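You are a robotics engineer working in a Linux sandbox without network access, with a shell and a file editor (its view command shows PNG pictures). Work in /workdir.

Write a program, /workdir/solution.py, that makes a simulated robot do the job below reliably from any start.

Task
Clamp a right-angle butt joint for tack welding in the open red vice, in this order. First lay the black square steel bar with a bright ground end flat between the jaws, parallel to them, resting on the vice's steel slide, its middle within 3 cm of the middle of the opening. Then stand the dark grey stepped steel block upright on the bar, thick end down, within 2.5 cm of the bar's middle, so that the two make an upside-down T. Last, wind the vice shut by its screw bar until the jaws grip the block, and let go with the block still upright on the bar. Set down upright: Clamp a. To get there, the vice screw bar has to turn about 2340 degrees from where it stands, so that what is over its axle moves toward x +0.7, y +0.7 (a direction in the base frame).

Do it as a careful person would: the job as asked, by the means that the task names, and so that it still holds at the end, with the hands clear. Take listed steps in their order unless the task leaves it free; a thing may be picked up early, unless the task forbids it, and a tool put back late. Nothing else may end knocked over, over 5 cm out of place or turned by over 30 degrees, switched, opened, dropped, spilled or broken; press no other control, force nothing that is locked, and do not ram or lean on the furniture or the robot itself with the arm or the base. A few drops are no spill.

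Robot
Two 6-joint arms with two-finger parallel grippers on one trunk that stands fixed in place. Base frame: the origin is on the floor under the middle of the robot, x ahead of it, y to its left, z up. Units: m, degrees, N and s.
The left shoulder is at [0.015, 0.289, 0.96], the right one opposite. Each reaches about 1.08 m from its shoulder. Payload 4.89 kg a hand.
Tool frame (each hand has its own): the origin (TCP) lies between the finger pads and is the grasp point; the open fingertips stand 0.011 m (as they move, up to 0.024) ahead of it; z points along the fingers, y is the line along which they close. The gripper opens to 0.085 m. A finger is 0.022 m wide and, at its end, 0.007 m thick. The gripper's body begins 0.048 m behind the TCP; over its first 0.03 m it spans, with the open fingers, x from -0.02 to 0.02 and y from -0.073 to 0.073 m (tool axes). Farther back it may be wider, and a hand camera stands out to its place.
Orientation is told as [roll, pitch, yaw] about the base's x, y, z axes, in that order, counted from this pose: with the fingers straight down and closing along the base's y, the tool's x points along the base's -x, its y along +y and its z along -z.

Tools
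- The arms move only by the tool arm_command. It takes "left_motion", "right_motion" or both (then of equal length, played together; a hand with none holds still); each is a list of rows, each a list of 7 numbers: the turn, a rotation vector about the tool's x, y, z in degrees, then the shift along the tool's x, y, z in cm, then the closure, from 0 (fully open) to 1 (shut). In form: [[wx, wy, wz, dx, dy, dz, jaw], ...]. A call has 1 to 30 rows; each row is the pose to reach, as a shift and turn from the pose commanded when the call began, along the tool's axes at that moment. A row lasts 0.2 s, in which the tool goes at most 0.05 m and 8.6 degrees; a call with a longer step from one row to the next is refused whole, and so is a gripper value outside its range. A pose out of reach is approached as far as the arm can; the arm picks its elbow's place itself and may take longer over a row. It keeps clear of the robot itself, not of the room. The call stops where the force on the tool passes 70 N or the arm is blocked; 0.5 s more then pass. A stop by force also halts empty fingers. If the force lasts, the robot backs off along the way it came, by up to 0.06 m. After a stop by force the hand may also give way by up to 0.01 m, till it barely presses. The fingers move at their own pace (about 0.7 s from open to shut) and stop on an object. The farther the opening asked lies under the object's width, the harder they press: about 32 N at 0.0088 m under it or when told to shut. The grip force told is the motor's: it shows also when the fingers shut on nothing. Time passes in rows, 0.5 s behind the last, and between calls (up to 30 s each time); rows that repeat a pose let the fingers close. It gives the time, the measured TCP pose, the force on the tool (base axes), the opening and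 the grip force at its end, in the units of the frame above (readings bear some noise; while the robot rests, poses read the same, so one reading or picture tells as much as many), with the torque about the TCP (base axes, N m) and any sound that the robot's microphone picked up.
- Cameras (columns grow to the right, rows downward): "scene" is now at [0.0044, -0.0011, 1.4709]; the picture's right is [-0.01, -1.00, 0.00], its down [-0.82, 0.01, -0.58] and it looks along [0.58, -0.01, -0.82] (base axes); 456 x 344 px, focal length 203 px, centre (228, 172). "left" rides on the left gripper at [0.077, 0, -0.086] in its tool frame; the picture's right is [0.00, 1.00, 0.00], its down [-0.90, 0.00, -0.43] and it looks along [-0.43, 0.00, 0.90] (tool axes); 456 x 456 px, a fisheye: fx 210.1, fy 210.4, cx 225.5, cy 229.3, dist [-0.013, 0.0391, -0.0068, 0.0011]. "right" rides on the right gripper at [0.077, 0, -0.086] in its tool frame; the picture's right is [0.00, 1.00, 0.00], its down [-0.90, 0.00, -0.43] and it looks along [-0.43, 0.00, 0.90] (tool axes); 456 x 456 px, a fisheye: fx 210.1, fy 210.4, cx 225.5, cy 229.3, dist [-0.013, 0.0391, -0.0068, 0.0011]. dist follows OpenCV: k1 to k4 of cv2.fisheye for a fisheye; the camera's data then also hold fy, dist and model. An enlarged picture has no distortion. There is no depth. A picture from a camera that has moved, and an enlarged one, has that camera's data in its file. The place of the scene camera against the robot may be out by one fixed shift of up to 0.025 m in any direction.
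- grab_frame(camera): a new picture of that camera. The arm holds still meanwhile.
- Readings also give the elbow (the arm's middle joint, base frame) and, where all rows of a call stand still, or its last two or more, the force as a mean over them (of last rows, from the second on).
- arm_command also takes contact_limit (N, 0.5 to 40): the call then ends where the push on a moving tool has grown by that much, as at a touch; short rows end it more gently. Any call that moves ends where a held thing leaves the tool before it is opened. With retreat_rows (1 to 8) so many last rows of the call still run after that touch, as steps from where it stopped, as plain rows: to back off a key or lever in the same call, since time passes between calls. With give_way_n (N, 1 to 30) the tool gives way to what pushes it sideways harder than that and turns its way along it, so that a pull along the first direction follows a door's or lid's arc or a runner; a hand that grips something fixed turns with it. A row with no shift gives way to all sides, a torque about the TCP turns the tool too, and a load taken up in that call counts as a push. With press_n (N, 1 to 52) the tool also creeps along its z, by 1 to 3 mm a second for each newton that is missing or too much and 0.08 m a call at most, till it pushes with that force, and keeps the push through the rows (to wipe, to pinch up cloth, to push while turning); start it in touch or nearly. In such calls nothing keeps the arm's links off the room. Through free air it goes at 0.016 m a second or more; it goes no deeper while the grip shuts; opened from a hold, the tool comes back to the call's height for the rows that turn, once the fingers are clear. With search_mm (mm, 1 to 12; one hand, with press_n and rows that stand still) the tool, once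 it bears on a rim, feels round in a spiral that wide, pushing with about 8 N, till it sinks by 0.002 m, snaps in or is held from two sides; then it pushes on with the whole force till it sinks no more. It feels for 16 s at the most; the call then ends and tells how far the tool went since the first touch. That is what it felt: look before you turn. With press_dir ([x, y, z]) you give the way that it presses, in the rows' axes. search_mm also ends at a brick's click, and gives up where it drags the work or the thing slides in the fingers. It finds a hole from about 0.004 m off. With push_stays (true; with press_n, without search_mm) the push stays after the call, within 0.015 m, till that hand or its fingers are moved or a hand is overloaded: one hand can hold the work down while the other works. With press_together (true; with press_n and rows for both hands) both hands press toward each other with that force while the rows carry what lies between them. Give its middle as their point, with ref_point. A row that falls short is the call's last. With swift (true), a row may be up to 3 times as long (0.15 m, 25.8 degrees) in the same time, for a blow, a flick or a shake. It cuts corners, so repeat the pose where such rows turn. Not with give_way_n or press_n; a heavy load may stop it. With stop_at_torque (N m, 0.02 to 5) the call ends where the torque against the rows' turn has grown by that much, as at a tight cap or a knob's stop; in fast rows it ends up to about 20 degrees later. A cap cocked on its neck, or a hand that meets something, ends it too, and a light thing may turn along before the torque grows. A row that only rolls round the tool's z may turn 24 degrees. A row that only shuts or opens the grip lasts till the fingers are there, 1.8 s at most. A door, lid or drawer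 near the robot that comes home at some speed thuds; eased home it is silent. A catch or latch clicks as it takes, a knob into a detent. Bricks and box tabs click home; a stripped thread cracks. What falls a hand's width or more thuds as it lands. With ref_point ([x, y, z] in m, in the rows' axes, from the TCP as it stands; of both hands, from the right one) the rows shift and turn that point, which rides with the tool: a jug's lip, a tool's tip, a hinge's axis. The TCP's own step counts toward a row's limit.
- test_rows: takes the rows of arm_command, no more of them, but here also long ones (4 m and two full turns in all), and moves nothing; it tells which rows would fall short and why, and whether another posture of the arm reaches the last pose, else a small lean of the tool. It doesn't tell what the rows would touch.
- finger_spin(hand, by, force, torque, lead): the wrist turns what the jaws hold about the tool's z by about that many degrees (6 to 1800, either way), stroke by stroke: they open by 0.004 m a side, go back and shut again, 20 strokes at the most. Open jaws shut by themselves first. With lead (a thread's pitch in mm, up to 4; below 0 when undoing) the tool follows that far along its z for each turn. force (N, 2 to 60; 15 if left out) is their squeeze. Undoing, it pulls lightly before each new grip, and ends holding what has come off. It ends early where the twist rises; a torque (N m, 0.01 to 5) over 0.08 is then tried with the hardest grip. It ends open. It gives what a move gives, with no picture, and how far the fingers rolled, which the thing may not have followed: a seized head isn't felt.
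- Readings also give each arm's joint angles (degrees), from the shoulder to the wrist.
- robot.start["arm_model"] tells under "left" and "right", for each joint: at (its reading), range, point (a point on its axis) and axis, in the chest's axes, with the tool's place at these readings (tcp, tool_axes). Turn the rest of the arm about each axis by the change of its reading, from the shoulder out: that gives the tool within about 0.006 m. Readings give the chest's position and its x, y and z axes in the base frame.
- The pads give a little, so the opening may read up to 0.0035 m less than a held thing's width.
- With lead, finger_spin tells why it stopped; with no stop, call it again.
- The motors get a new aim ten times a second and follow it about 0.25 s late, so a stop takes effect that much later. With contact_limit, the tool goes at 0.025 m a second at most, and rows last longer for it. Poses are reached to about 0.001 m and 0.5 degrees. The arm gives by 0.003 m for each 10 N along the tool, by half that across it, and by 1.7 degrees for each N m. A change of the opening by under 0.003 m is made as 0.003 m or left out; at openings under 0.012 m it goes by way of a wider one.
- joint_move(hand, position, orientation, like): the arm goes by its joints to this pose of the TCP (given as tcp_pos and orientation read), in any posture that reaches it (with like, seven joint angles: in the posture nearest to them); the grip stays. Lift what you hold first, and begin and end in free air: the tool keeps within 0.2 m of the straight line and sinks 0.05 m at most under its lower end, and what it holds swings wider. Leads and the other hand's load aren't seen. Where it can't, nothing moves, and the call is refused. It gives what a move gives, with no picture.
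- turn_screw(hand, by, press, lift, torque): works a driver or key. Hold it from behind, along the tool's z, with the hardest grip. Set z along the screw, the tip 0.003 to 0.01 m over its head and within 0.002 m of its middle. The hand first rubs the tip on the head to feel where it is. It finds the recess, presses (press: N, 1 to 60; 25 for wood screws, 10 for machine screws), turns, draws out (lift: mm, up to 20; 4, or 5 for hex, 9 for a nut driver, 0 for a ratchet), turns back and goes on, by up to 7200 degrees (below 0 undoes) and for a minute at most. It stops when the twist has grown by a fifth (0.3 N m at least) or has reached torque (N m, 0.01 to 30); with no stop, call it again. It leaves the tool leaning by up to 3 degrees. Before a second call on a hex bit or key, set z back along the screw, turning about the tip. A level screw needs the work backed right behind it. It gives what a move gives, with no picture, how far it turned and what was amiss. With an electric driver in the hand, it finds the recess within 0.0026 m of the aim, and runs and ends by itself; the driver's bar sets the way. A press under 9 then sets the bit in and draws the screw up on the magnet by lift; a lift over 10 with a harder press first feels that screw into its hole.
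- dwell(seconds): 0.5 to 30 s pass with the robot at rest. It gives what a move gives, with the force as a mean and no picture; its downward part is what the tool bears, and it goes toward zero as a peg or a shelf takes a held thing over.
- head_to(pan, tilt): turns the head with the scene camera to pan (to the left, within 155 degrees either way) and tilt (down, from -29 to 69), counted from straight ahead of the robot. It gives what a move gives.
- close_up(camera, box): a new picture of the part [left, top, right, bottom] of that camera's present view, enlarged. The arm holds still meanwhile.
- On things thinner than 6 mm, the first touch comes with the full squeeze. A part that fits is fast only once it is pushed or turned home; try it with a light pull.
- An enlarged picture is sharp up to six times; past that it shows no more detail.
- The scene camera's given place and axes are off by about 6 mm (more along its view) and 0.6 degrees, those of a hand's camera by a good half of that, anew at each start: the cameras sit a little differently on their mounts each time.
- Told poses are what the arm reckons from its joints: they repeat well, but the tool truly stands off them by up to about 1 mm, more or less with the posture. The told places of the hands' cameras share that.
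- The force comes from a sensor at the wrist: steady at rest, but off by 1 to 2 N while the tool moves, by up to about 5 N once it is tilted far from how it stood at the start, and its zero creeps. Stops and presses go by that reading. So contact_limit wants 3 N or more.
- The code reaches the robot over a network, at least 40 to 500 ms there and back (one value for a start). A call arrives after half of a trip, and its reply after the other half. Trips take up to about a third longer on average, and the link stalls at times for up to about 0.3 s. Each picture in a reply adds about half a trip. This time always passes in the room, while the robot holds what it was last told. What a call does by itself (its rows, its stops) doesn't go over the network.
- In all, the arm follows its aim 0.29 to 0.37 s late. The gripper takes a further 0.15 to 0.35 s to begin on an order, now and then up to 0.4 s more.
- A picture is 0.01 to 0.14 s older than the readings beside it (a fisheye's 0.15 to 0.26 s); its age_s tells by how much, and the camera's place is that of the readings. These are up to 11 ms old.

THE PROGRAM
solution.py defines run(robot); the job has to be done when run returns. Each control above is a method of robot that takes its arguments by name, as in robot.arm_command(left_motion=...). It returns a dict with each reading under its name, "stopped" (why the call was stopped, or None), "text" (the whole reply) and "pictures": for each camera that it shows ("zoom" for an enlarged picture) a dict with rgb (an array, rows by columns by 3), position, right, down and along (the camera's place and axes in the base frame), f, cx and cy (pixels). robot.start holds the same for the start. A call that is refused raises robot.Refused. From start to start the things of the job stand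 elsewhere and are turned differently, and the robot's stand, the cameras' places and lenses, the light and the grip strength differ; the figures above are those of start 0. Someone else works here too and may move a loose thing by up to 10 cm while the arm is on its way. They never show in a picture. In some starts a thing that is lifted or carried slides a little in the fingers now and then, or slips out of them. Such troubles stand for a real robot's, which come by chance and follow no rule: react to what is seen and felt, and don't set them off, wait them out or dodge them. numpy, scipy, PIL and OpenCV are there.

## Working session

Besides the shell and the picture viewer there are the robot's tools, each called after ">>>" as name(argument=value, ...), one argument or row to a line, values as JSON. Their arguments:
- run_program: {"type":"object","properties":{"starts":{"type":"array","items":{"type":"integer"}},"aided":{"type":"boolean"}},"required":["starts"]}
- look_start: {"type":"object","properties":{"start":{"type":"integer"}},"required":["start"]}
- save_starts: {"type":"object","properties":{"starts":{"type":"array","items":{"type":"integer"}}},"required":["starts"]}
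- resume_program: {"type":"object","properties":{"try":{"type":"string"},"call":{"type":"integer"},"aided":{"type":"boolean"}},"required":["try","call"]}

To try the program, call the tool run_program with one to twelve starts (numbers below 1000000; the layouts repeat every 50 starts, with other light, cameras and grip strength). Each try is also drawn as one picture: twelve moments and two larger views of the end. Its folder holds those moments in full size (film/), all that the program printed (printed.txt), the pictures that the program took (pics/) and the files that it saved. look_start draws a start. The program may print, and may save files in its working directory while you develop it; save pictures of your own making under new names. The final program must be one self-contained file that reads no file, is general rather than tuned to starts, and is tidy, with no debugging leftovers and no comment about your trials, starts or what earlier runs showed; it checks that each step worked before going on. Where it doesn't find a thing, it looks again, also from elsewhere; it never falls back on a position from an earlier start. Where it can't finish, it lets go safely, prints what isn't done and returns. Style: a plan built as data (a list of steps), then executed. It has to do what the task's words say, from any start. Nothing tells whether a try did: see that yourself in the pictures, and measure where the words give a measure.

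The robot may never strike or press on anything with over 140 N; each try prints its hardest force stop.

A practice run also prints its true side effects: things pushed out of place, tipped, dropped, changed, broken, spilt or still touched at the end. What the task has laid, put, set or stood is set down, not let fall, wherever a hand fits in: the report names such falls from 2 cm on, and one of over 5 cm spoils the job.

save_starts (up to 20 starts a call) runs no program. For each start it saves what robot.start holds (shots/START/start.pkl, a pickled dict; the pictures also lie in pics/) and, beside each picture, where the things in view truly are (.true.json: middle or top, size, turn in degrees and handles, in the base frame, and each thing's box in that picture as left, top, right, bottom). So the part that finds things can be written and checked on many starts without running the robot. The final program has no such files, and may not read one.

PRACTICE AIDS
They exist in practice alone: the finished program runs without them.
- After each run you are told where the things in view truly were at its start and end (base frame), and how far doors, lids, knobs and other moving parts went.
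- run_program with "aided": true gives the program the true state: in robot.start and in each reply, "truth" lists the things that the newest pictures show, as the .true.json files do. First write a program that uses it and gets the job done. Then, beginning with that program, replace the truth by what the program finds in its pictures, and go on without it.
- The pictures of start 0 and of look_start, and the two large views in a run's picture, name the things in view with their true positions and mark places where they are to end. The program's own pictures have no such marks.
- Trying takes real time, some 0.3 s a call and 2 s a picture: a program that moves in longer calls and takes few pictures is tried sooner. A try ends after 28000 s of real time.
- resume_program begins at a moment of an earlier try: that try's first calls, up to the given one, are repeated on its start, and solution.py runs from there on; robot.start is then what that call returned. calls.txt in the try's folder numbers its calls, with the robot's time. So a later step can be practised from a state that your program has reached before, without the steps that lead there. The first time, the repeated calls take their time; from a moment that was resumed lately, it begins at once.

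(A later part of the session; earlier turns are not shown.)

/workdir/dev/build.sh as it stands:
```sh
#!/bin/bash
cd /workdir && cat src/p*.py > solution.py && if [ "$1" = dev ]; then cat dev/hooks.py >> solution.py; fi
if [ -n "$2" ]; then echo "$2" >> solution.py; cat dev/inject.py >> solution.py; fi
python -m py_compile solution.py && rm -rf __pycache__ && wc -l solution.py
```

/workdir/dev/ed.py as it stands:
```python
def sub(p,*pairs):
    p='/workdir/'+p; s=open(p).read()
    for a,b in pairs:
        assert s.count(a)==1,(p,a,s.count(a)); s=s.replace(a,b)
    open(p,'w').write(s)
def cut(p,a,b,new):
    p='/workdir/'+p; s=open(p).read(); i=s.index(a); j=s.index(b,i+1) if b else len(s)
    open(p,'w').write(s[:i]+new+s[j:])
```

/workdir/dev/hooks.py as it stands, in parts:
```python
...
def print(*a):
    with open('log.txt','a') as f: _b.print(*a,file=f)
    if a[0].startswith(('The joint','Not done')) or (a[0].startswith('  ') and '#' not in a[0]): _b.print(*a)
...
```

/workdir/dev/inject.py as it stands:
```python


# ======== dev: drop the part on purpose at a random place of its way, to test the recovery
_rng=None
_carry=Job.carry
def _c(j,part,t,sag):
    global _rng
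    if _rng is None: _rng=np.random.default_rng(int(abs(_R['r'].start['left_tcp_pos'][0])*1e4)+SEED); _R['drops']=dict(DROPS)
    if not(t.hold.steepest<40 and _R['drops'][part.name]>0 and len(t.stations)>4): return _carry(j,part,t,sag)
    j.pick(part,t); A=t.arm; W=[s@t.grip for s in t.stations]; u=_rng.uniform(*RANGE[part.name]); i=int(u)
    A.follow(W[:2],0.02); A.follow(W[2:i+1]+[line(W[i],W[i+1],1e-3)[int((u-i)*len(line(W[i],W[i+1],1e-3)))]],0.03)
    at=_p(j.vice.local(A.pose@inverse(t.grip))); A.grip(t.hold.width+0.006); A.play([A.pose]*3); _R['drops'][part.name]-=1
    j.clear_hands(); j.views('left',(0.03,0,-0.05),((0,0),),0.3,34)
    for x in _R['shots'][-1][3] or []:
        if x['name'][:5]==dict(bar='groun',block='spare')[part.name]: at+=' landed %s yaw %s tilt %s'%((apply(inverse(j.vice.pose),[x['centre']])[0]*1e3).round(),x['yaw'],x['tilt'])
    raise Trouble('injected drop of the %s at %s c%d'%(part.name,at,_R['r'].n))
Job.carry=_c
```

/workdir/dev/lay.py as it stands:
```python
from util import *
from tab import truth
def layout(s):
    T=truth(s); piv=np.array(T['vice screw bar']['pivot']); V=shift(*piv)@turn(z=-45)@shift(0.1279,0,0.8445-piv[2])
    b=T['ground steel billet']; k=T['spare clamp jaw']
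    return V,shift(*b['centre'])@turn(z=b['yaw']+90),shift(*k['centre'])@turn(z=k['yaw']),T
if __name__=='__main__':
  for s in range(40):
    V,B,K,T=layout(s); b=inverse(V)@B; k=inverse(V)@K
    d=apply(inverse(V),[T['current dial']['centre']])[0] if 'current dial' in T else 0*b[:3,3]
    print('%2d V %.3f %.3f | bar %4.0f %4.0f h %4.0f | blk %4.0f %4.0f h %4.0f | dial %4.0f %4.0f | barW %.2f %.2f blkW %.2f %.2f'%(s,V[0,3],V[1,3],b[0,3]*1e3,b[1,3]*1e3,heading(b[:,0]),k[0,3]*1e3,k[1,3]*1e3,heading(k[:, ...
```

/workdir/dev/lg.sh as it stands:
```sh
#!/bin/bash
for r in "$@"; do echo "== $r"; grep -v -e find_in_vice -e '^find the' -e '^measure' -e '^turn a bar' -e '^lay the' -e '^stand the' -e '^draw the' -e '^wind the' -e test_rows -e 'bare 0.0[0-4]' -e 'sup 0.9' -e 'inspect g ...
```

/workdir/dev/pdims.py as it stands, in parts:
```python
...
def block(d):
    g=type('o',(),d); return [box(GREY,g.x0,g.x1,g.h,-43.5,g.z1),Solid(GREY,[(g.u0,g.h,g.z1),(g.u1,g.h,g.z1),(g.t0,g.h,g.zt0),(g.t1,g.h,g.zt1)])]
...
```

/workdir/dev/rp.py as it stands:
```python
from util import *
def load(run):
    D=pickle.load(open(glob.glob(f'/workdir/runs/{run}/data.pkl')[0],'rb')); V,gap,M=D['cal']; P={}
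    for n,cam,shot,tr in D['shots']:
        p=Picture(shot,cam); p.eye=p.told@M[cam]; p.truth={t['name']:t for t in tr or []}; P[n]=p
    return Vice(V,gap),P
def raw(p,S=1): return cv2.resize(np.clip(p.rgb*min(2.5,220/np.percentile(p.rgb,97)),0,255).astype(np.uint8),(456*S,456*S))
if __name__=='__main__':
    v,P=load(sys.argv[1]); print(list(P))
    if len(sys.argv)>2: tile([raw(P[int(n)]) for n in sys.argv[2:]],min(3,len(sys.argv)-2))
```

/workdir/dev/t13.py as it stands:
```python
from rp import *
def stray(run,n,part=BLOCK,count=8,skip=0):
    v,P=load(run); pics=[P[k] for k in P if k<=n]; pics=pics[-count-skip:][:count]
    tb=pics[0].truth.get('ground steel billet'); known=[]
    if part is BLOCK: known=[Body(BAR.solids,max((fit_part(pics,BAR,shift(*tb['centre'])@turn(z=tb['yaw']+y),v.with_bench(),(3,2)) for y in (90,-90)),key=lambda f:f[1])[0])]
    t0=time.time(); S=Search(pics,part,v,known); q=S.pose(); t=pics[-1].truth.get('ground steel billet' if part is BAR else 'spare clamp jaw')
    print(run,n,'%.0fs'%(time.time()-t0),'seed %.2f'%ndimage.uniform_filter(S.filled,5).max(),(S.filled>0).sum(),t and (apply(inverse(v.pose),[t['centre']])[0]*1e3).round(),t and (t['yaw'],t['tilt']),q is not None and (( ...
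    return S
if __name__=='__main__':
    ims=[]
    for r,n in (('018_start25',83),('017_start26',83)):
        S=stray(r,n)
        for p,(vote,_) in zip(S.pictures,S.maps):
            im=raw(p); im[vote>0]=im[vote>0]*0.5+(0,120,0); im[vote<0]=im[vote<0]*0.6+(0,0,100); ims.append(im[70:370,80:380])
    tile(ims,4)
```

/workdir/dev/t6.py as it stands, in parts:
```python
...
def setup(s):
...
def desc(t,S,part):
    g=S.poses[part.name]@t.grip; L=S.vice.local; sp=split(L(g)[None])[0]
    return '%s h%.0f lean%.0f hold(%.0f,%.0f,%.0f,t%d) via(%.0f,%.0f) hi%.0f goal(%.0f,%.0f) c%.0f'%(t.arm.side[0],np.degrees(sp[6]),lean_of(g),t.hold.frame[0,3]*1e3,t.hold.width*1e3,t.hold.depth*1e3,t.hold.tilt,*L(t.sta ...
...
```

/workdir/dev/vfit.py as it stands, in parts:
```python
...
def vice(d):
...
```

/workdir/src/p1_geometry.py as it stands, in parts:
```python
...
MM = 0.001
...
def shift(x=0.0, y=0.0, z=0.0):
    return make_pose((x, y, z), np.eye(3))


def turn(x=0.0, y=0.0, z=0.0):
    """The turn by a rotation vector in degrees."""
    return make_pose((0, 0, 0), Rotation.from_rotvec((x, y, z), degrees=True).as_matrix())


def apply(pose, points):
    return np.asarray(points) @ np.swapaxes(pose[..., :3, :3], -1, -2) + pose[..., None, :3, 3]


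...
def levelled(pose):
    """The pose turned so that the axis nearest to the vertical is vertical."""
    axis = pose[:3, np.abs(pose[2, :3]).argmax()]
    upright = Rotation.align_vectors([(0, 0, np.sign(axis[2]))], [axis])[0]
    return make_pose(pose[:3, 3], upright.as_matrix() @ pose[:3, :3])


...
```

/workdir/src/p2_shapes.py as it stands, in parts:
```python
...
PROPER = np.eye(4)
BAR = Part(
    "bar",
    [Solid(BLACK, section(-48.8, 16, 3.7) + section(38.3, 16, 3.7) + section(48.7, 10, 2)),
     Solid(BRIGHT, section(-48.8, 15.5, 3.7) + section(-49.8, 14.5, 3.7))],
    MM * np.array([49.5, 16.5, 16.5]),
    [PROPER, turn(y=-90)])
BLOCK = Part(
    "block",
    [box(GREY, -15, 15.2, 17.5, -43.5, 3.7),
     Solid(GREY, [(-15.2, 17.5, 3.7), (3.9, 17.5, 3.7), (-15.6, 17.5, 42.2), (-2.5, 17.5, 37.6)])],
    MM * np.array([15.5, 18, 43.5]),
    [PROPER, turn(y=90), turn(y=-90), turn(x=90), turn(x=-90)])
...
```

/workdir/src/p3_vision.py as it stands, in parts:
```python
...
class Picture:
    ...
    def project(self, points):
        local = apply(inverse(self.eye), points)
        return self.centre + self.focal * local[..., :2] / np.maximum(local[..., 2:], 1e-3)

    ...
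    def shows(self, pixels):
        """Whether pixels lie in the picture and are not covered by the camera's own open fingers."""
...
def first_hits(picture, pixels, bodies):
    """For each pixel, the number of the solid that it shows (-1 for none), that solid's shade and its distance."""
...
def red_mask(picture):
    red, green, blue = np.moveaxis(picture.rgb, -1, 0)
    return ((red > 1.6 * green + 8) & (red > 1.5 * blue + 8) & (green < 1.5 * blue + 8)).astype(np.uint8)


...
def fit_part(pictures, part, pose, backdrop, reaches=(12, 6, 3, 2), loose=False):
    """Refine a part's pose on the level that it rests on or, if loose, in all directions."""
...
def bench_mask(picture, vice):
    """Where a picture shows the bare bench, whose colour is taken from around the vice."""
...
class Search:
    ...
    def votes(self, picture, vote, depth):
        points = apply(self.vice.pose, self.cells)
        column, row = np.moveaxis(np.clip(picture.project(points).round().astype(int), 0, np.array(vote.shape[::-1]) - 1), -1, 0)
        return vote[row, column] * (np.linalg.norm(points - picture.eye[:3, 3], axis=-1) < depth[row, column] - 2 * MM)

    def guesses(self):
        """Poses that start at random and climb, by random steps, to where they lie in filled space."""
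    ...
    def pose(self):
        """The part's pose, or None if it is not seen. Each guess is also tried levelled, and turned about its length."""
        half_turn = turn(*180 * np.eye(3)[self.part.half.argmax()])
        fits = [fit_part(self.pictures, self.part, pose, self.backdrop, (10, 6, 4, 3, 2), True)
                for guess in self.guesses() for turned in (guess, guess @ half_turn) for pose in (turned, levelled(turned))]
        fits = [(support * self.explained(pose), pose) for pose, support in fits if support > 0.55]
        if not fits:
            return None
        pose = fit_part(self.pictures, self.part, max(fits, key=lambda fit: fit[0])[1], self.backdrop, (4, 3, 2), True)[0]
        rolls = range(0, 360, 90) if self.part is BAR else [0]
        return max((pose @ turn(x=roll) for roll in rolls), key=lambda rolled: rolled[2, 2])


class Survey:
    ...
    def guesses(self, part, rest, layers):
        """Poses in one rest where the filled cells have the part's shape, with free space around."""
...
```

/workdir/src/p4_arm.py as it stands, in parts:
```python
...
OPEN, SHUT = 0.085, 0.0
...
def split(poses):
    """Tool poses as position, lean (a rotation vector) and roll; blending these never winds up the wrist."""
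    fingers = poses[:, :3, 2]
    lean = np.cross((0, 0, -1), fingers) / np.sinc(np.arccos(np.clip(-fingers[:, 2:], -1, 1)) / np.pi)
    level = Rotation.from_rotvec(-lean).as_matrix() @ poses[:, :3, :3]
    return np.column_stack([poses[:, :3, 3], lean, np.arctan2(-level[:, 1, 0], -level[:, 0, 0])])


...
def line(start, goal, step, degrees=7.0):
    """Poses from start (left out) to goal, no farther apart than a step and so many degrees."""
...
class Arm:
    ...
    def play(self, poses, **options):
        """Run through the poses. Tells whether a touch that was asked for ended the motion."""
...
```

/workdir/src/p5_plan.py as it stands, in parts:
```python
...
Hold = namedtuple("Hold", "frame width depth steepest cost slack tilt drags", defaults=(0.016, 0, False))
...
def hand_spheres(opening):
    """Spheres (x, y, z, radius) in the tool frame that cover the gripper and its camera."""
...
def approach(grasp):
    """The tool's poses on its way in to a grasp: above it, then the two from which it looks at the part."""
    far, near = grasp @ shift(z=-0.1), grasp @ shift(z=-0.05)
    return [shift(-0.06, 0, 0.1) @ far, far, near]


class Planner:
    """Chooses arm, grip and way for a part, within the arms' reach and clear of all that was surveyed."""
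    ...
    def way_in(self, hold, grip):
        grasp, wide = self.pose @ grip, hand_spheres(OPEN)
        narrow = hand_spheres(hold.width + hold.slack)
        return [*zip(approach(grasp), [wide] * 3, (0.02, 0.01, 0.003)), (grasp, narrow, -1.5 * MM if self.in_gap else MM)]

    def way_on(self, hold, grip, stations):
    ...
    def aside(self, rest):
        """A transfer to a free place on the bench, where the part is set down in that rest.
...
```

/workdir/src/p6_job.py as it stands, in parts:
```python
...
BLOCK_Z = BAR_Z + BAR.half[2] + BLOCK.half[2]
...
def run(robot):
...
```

```bash
cd /workdir; ls runs | tr '\n' ' '; dev/lg.sh 017_start* 2>/dev/null | head -3; for r in runs/017* runs/018*; do dev/lg.sh $(basename $r) | head -12; done; cd dev; cat t14.py; export OMP_NUM_THREADS=1 OPENBLAS_NUM_THREADS=1; (python t6.py $(seq 0 19) > a.txt 2>&1 &) ; (python t6.py $(seq 20 39) > b.txt 2>&1 &)
```

```text
002_start1 004_start0 005_start0 006_start0 006_start10 006_start18 007_start10 008_start10 009_start14 009_start15 009_start20 009_start21 009_start3 009_start9 010_start0 010_start10 010_start19 010_start22 010_start24 010_start32 010_start35 010_start38 011_start10 011_start3 012_start0 012_start12 012_start14 012_start15 012_start20 012_start22 012_start23 012_start38 013_start1 013_start14 013_start15 013_start16 013_start2 013_start20 013_start38 013_start5 014_start19 014_start21 014_start33 014_start39 014_start7 014_start9 015_start13 015_start25 015_start26 015_start36 015_start37 015_start4 016_start26 017_start26 018_start25 019_start11 019_start17 019_start18 019_start24 019_start27 019_start28 019_start29 019_start30 019_start31 019_start32 019_start6 019_start8 020_start34 020_start35 020_start50 020_start53 020_start60 020_start62 020_start72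 020_start8 021_start72 022_start13 022_start19 022_start21 022_start37 022_start4 022_start9 023_start9 024_start9 == 017_start*
t1178 c13 inspect gap 71.4 {'bar': '(-53.0,-0.5,-46.1 h-90 t1)'}
t1213 c33 survey 4 {'bar': '(-53.0,-0.5,-46.1 h-90 t1)'}
== 017_start26
t1178 c13 inspect gap 71.4 {'bar': '(-53.0,-0.5,-46.1 h-90 t1)'}
t1213 c33 survey 4 {'bar': '(-53.0,-0.5,-46.1 h-90 t1)'}
t1248 c50 survey 8 {'bar': '(-53.0,-0.5,-46.1 h-90 t1)'}
t1295 c83 stray 8 block False
  the block is not to be seen, on the bench or about the vice
t1333 c98 inspect gap 71.4 {'bar': '(-52.8,-0.6,-46.3 h-90 t1)'}
t1369 c118 survey 4 {'bar': '(-52.8,-0.6,-46.3 h-90 t1)'}
t1402 c135 survey 8 {'bar': '(-52.8,-0.6,-46.3 h-90 t1)'}
t1449 c168 stray 8 block (-15.8,-0.9,6.4 h-2 t30)
t1449 c168 survey 8 {'bar': '(-52.8,-0.6,-46.3 h-90 t1)', 'block': '(-15.8,-0.9,6.4 h-2 t30)'}
t1473 c172 plan block right h178 lean0 hold(0,36,7,t0) via(50,0) hi92 goal(90,180) c-10
== 018_start25
t582 c13 inspect gap 71.8 {'bar': '(-56.4,1.2,-47.0 h89 t1)'}
t621 c33 survey 4 {'bar': '(-56.4,1.2,-47.0 h89 t1)'}
t659 c50 survey 8 {'bar': '(-56.4,1.2,-47.0 h89 t1)'}
t711 c83 stray 8 block False
  the block is not to be seen, on the bench or about the vice
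t748 c98 inspect gap 71.8 {'bar': '(-56.5,1.0,-46.7 h89 t1)'}
t786 c118 survey 4 {'bar': '(-56.5,1.0,-46.7 h89 t1)'}
t822 c135 survey 8 {'bar': '(-56.5,1.0,-46.7 h89 t1)'}
t874 c168 stray 8 block False
  the block is not to be seen, on the bench or about the vice
t911 c183 inspect gap 71.8 {'bar': '(-56.5,1.0,-46.8 h89 t1)'}
from t13 import *
A=[('018_start25',n) for n in (83,168,253,338,440,525)]+[('017_start26',n) for n in (83,168,270)]
B=[('015_start25',324,BLOCK,5),('015_start26',530,BLOCK,5),('015_start26',657,BLOCK,5),('014_start33',133,BAR,5,5),('014_start19',517,BLOCK,5,5)]
for a in (A+B)[int(sys.argv[1])::2]: stray(*a)
```

```bash
cd /workdir; cat dev/t13.py; awk 'length>120{print FILENAME":"FNR": "$0}' src/*.py; sleep 240; cat dev/a.txt dev/b.txt | sed -e 's/ via([^|]*c/ c/g' -e 's/hold//g' | grep -e ASIDE -e STUCK | cut -c1-190; cat dev/a.txt dev/b.txt | wc -l
```

```text
from rp import *
def stray(run,n,part=BLOCK,count=8,skip=0):
    v,P=load(run); pics=[P[k] for k in P if k<=n]; pics=pics[-count-skip:][:count]
    tb=pics[0].truth.get('ground steel billet'); known=[]
    if part is BLOCK: known=[Body(BAR.solids,max((fit_part(pics,BAR,shift(*tb['centre'])@turn(z=tb['yaw']+y),v.with_bench(),(3,2)) for y in (90,-90)),key=lambda f:f[1])[0])]
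    t0=time.time(); S=Search(pics,part,v,known); q=S.pose(); t=pics[-1].truth.get('ground steel billet' if part is BAR else 'spare clamp jaw')
    print(run,n,'%.0fs'%(time.time()-t0),'seed %.2f'%ndimage.uniform_filter(S.filled,5).max(),(S.filled>0).sum(),t and (apply(inverse(v.pose),[t['centre']])[0]*1e3).round(),t and (t['yaw'],t['tilt']),q is not None and ((v.local(q)[:3,3]*1e3).round(1),v.local(q)[2,:3].round(2),round(fit_part(pics,part,q,S.backdrop,(2,),True)[1],2),S.explained(q)),flush=True)
    return S
if __name__=='__main__':
    ims=[]
    for r,n in (('018_start25',83),('017_start26',83)):
        S=stray(r,n)
        for p,(vote,_) in zip(S.pictures,S.maps):
            im=raw(p); im[vote>0]=im[vote>0]*0.5+(0,120,0); im[vote<0]=im[vote<0]*0.6+(0,0,100); ims.append(im[70:370,80:380])
    tile(ims,4)
src/p3_vision.py:266:         """For each pixel a vote, -1 where bench or paint shows and 1 where it should, and the distance to the backdrop."""
src/p3_vision.py:271:         vote = np.where((bench_mask(picture, self.vice) | red_mask(picture)).ravel(), -1, expected) * picture.shows(pixels)
src/p3_vision.py:276:         column, row = np.moveaxis(np.clip(picture.project(points).round().astype(int), 0, np.array(vote.shape[::-1]) - 1), -1, 0)
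src/p3_vision.py:304:             total += vote[row, column] @ (first_hits(picture, np.column_stack([column, row]), [body])[2] < depth[row, column])
src/p3_vision.py:308:         """The part's pose, or None if it is not seen. Each guess is also tried levelled, and turned about its length."""
src/p3_vision.py:311:                 for guess in self.guesses() for turned in (guess, guess @ half_turn) for pose in (turned, levelled(turned))]
src/p3_vision.py:315:         pose = fit_part(self.pictures, self.part, max(fits, key=lambda fit: fit[0])[1], self.backdrop, (4, 3, 2), True)[0]
src/p3_vision.py:354:             kernels = np.moveaxis((inside / inside.sum() - around / around.sum()).reshape(len(span), len(span), -1), 2, 0)
src/p3_vision.py:355:             scores.append(sum(cv2.filter2D(layer, -1, kernel) for layer, kernel in zip(layers, kernels) if kernel.any()))
src/p4_arm.py:117:         self.play([pose for start, goal in zip([self.pose, *way], way) for pose in (*line(start, goal, step), goal)][:-1])
src/p5_plan.py:17:     "bar": [Hold(turn(x=roll) @ shift(x * MM), 0.033, depth * MM, 60, abs(x) + 2 * abs(tilt) - depth, 0.016, tilt, x != 0)
src/p5_plan.py:100:         return [*zip(approach(grasp), [wide] * 3, (0.02, 0.01, 0.003)), (grasp, narrow, -1.5 * MM if self.in_gap else MM)]
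src/p6_job.py:8: JAW_VIEWS = (((90, 0), (50, 30), (-10, 32)), ((-90, 15), (20, 10)))  # a first round of looks, and a second from elsewhere
src/p6_job.py:413:         return ("block" in self.set_down and block is not None and block[2, 2] > 0.995 and abs(block[2, 3] - BLOCK_Z) < 0.004
0 | ASIDE bar: r h90 lean14 (0,33,3,t-14) c13 | bar: r h90 lean0 (0,33,-5,t0) c-10 | block: l h-31 lean0 (0,36,0,t0) c-8 23s
2 | ASIDE bar: r h-90 lean16 (0,33,6,t0) c-15 | bar: r h90 lean0 (0,33,-5,t0) c-11 | block: l h-41 lean0 (0,36,0,t0) c-5 25s
5 | ASIDE bar: r h-88 lean21 (0,33,3,t14) c39 | bar: r h90 lean0 (0,33,-5,t0) c-11 | block: l h88 lean0 (0,36,0,t0) c0 23s
6 | ASIDE bar: r h90 lean14 (0,33,3,t-14) c14 | bar: r h90 lean0 (0,33,-5,t0) c-10 | block: r h49 lean16 (0,36,0,t0) c18 20s
8 | ASIDE bar: r h88 lean21 (0,33,3,t14) c32 | bar: r h90 lean8 (0,33,-5,t0) c3 | block: r h-14 lean0 (0,36,0,t0) c-13 31s
22 | ASIDE bar: r h90 lean16 (-34,33,-5,t0) c71 | bar: r h-180 lean0 (0,33,-5,t0) c-7 | block: l h20 lean8 (0,36,0,t0) c4 51s
23 | ASIDE bar: r h-90 lean45 (0,33,-5,t0) c48 | bar: r h90 lean0 (0,33,-5,t0) c-13 | block: l h7 lean0 (0,36,0,t0) c-4 20s
27 | bar: r h90 lean0 (0,33,-5,t0) c-9 | ASIDE block: l h32 lean8 (0,30,3,t0) c-12 | block: l h-58 lean0 (0,36,0,t0) c-5 21s
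29 | bar: r h90 lean0 (0,33,-5,t0) c-12 | ASIDE block: l h12 lean16 (0,30,3,t0) c7 | block: l h-78 lean0 (0,36,0,t0) c-9 18s
30 | ASIDE bar: r h90 lean25 (0,33,6,t0) c2 | bar: r h90 lean0 (0,33,-5,t0) c-13 | block: l h3 lean0 (0,36,0,t0) c-10 27s
31 | ASIDE bar: l h-90 lean16 (0,33,6,t0) c2 | bar: l h90 lean0 (0,33,-5,t0) c-14 | block: l h-47 lean0 (0,36,0,t0) c-6 21s
23
```

```bash
cd /workdir/dev && python - <<'EOF'
from ed import *
sub('src/p3_vision.py',
('''        """For each pixel a vote, -1 where bench or paint shows and 1 where it should, and the distance to the backdrop."""
''','''        """Each pixel's vote (-1 where bench or paint shows, 1 where it should) and its distance to the backdrop."""
'''),
('''        vote = np.where((bench_mask(picture, self.vice) | red_mask(picture)).ravel(), -1, expected) * picture.shows(pixels)
        return vote.reshape(size), depth.reshape(size)
''','''        bare = (bench_mask(picture, self.vice) | red_mask(picture)).ravel()
        return (np.where(bare, -1, expected) * picture.shows(pixels)).reshape(size), depth.reshape(size)
'''),
('''        points = apply(self.vice.pose, self.cells)
        column, row = np.moveaxis(np.clip(picture.project(points).round().astype(int), 0, np.array(vote.shape[::-1]) - 1), -1, 0)
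        return vote[row, column] * (np.linalg.norm(points - picture.eye[:3, 3], axis=-1) < depth[row, column] - 2 * MM)
''','''        """A picture's votes for the cells that lie before the backdrop."""
        points = apply(self.vice.pose, self.cells)
        pixels = np.clip(picture.project(points).round().astype(int), 0, np.array(vote.shape[::-1]) - 1)
        column, row = np.moveaxis(pixels, -1, 0)
        return vote[row, column] * (np.linalg.norm(points - picture.eye[:3, 3], axis=-1) < depth[row, column] - 2 * MM)
'''),
('''            total += vote[row, column] @ (first_hits(picture, np.column_stack([column, row]), [body])[2] < depth[row, column])
''','''            *_, distance = first_hits(picture, np.column_stack([column, row]), [body])
            total += vote[row, column] @ (distance < depth[row, column])
'''),
('''        """The part's pose, or None if it is not seen. Each guess is also tried levelled, and turned about its length."""
''','''        """The part's pose, or None if it is not seen. Each guess is also tried levelled, and turned over."""
'''),
('''        fits = [fit_part(self.pictures, self.part, pose, self.backdrop, (10, 6, 4, 3, 2), True)
                for guess in self.guesses() for turned in (guess, guess @ half_turn) for pose in (turned, levelled(turned))]
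''','''        guesses = [pose for guess in self.guesses() for pose in (guess, guess @ half_turn)]
        fits = [fit_part(self.pictures, self.part, pose, self.backdrop, (10, 6, 4, 3, 2), loose=True)
                for pose in (*guesses, *map(levelled, guesses))]
'''),
('''        pose = fit_part(self.pictures, self.part, max(fits, key=lambda fit: fit[0])[1], self.backdrop, (4, 3, 2), True)[0]
''','''        _, best = max(fits, key=lambda fit: fit[0])
        pose, _ = fit_part(self.pictures, self.part, best, self.backdrop, (4, 3, 2), loose=True)
'''),
('''            kernels = np.moveaxis((inside / inside.sum() - around / around.sum()).reshape(len(span), len(span), -1), 2, 0)
            scores.append(sum(cv2.filter2D(layer, -1, kernel) for layer, kernel in zip(layers, kernels) if kernel.any()))
''','''            weights = (inside / inside.sum() - around / around.sum()).reshape(len(span), len(span), -1)
            scores.append(sum(cv2.filter2D(layer, -1, kernel)
                              for layer, kernel in zip(layers, np.moveaxis(weights, 2, 0)) if kernel.any()))
'''))
sub('src/p4_arm.py',
('''        self.play([pose for start, goal in zip([self.pose, *way], way) for pose in (*line(start, goal, step), goal)][:-1])
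''','''        legs = [[*line(start, goal, step), goal] for start, goal in zip([self.pose, *way], way)]
        self.play(sum(legs, [])[:-1])
'''))
sub('src/p5_plan.py',
('''    "bar": [Hold(turn(x=roll) @ shift(x * MM), 0.033, depth * MM, 60, abs(x) + 2 * abs(tilt) - depth, 0.016, tilt, x != 0)
''','''    "bar": [Hold(turn(x=roll) @ shift(x * MM), 0.033, depth * MM, 60, abs(x) + 2 * abs(tilt) - depth,
                 tilt=tilt, drags=x != 0)
'''),
('''        grasp, wide = self.pose @ grip, hand_spheres(OPEN)
        narrow = hand_spheres(hold.width + hold.slack)
        return [*zip(approach(grasp), [wide] * 3, (0.02, 0.01, 0.003)), (grasp, narrow, -1.5 * MM if self.in_gap else MM)]
''','''        """The legs to the grasp: with open fingers to the last look, and from there with narrowed ones."""
        grasp, margin = self.pose @ grip, -1.5 * MM if self.in_gap else MM
        return [*zip(approach(grasp), [hand_spheres(OPEN)] * 3, (0.02, 0.01, 0.003)),
                (grasp, hand_spheres(hold.width + hold.slack), margin)]
'''))
sub('src/p6_job.py',
('''JAW_VIEWS = (((90, 0), (50, 30), (-10, 32)), ((-90, 15), (20, 10)))  # a first round of looks, and a second from elsewhere
''','''JAW_VIEWS = (((90, 0), (50, 30), (-10, 32)), ((-90, 15), (20, 10)))  # two rounds, the second from elsewhere
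'''),
('''        return ("block" in self.set_down and block is not None and block[2, 2] > 0.995 and abs(block[2, 3] - BLOCK_Z) < 0.004
                and np.linalg.norm((block - bar)[:2, 3]) < 0.02)
''','''        return (block is not None and "block" in self.set_down and block[2, 2] > 0.995
                and abs(block[2, 3] - BLOCK_Z) < 0.004 and np.linalg.norm((block - bar)[:2, 3]) < 0.02)
'''))
EOF
cat > t18.py <<'EOF'
from t13 import *
import t6
def go(run,n,part=BLOCK,*a):
    S=stray(run,n,part,*a); q=S.pose(); s=int(run.split('start')[1]); arms,U=t6.setup(s); L=S.vice.local
    U.poses={part.name:U.vice.pose@L(q)}
    if part is BLOCK: U.poses['bar']=U.vice.pose@L(S.backdrop[-1].pose)
    t=Planner(arms,U,part,[]).aside(PROPER); print('   ',t and t6.desc(t,U,part),flush=True)
if sys.argv[1]=='0': go('018_start25',83); go('015_start25',324,BLOCK,5); go('014_start33',133,BAR,5,5)
else: go('017_start26',83); go('015_start26',657,BLOCK,5); go('014_start19',517,BLOCK,5,5)
EOF
export OMP_NUM_THREADS=1 OPENBLAS_NUM_THREADS=1; sleep 100; cat a.txt b.txt | grep -c STUCK;  cat a.txt b.txt | wc -l; python t18.py 0 > c.txt 2>&1 & python t18.py 1; wait; cat c.txt
```

```text
0
40
017_start26 83 15s seed 3.63 11031 [-15.  -1.   4.] (-45.0, 30) (array([-15.9,  -0.7,   6.4]), array([-0.5 ,  0.01,  0.87]), np.float64(0.75), np.int64(7684))
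    l h-0 lean1 hold(0,36,3,t0) via(50,0) hi0 goal(90,180) c-7
015_start26 657 13s seed 1.16 8133 [-15.  -1.   4.] (-45.0, 30) (array([-23.1,  -0.5,  10.6]), array([ 0.15, -0.02,  0.99]), np.float64(0.67), np.int64(2087))
    l h1 lean1 hold(0,36,3,t0) via(50,0) hi0 goal(90,180) c-20
014_start19 517 16s seed 4.00 10678 [  16.  110. -109.] (-53.0, 90) (array([  15.6,  110. , -108.6]), array([-1.  , -0.01,  0.01]), np.float64(0.89), np.int64(6532))
    None
018_start25 83 15s seed 3.53 11966 [-20. -10. -20.] (136.0, 0) (array([-19.9, -11.1, -19.5]), array([ 0.  , -0.01,  1.  ]), np.float64(0.72), np.int64(5011))
    l h0 lean0 hold(0,36,3,t0) via(50,0) hi0 goal(90,180) c-14
015_start25 324 18s seed 1.57 8788 [-20. -10. -20.] (136.0, 0) (array([-20.2, -11.2, -18.5]), array([-0.01,  0.  ,  1.  ]), np.float64(0.77), np.int64(1656))
    l h1 lean0 hold(0,36,3,t0) via(50,0) hi0 goal(90,180) c-13
014_start33 133 17s seed 5.00 13781 [30.  1. 15.] (-45.0, 0) (array([30.9,  0.7, 15.9]), array([ 0.01, -0.01,  1.  ]), np.float64(0.87), np.int64(13579))
    r h-90 lean1 hold(0,33,6,t0) via(210,0) hi-154 goal(210,0) c-27
```

```bash
cd /workdir && dev/build.sh dev && python -m pyflakes src/../solution.py 2>&1 | head
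```

```text
1473 solution.py
python3.13: No module named pyflakes
```

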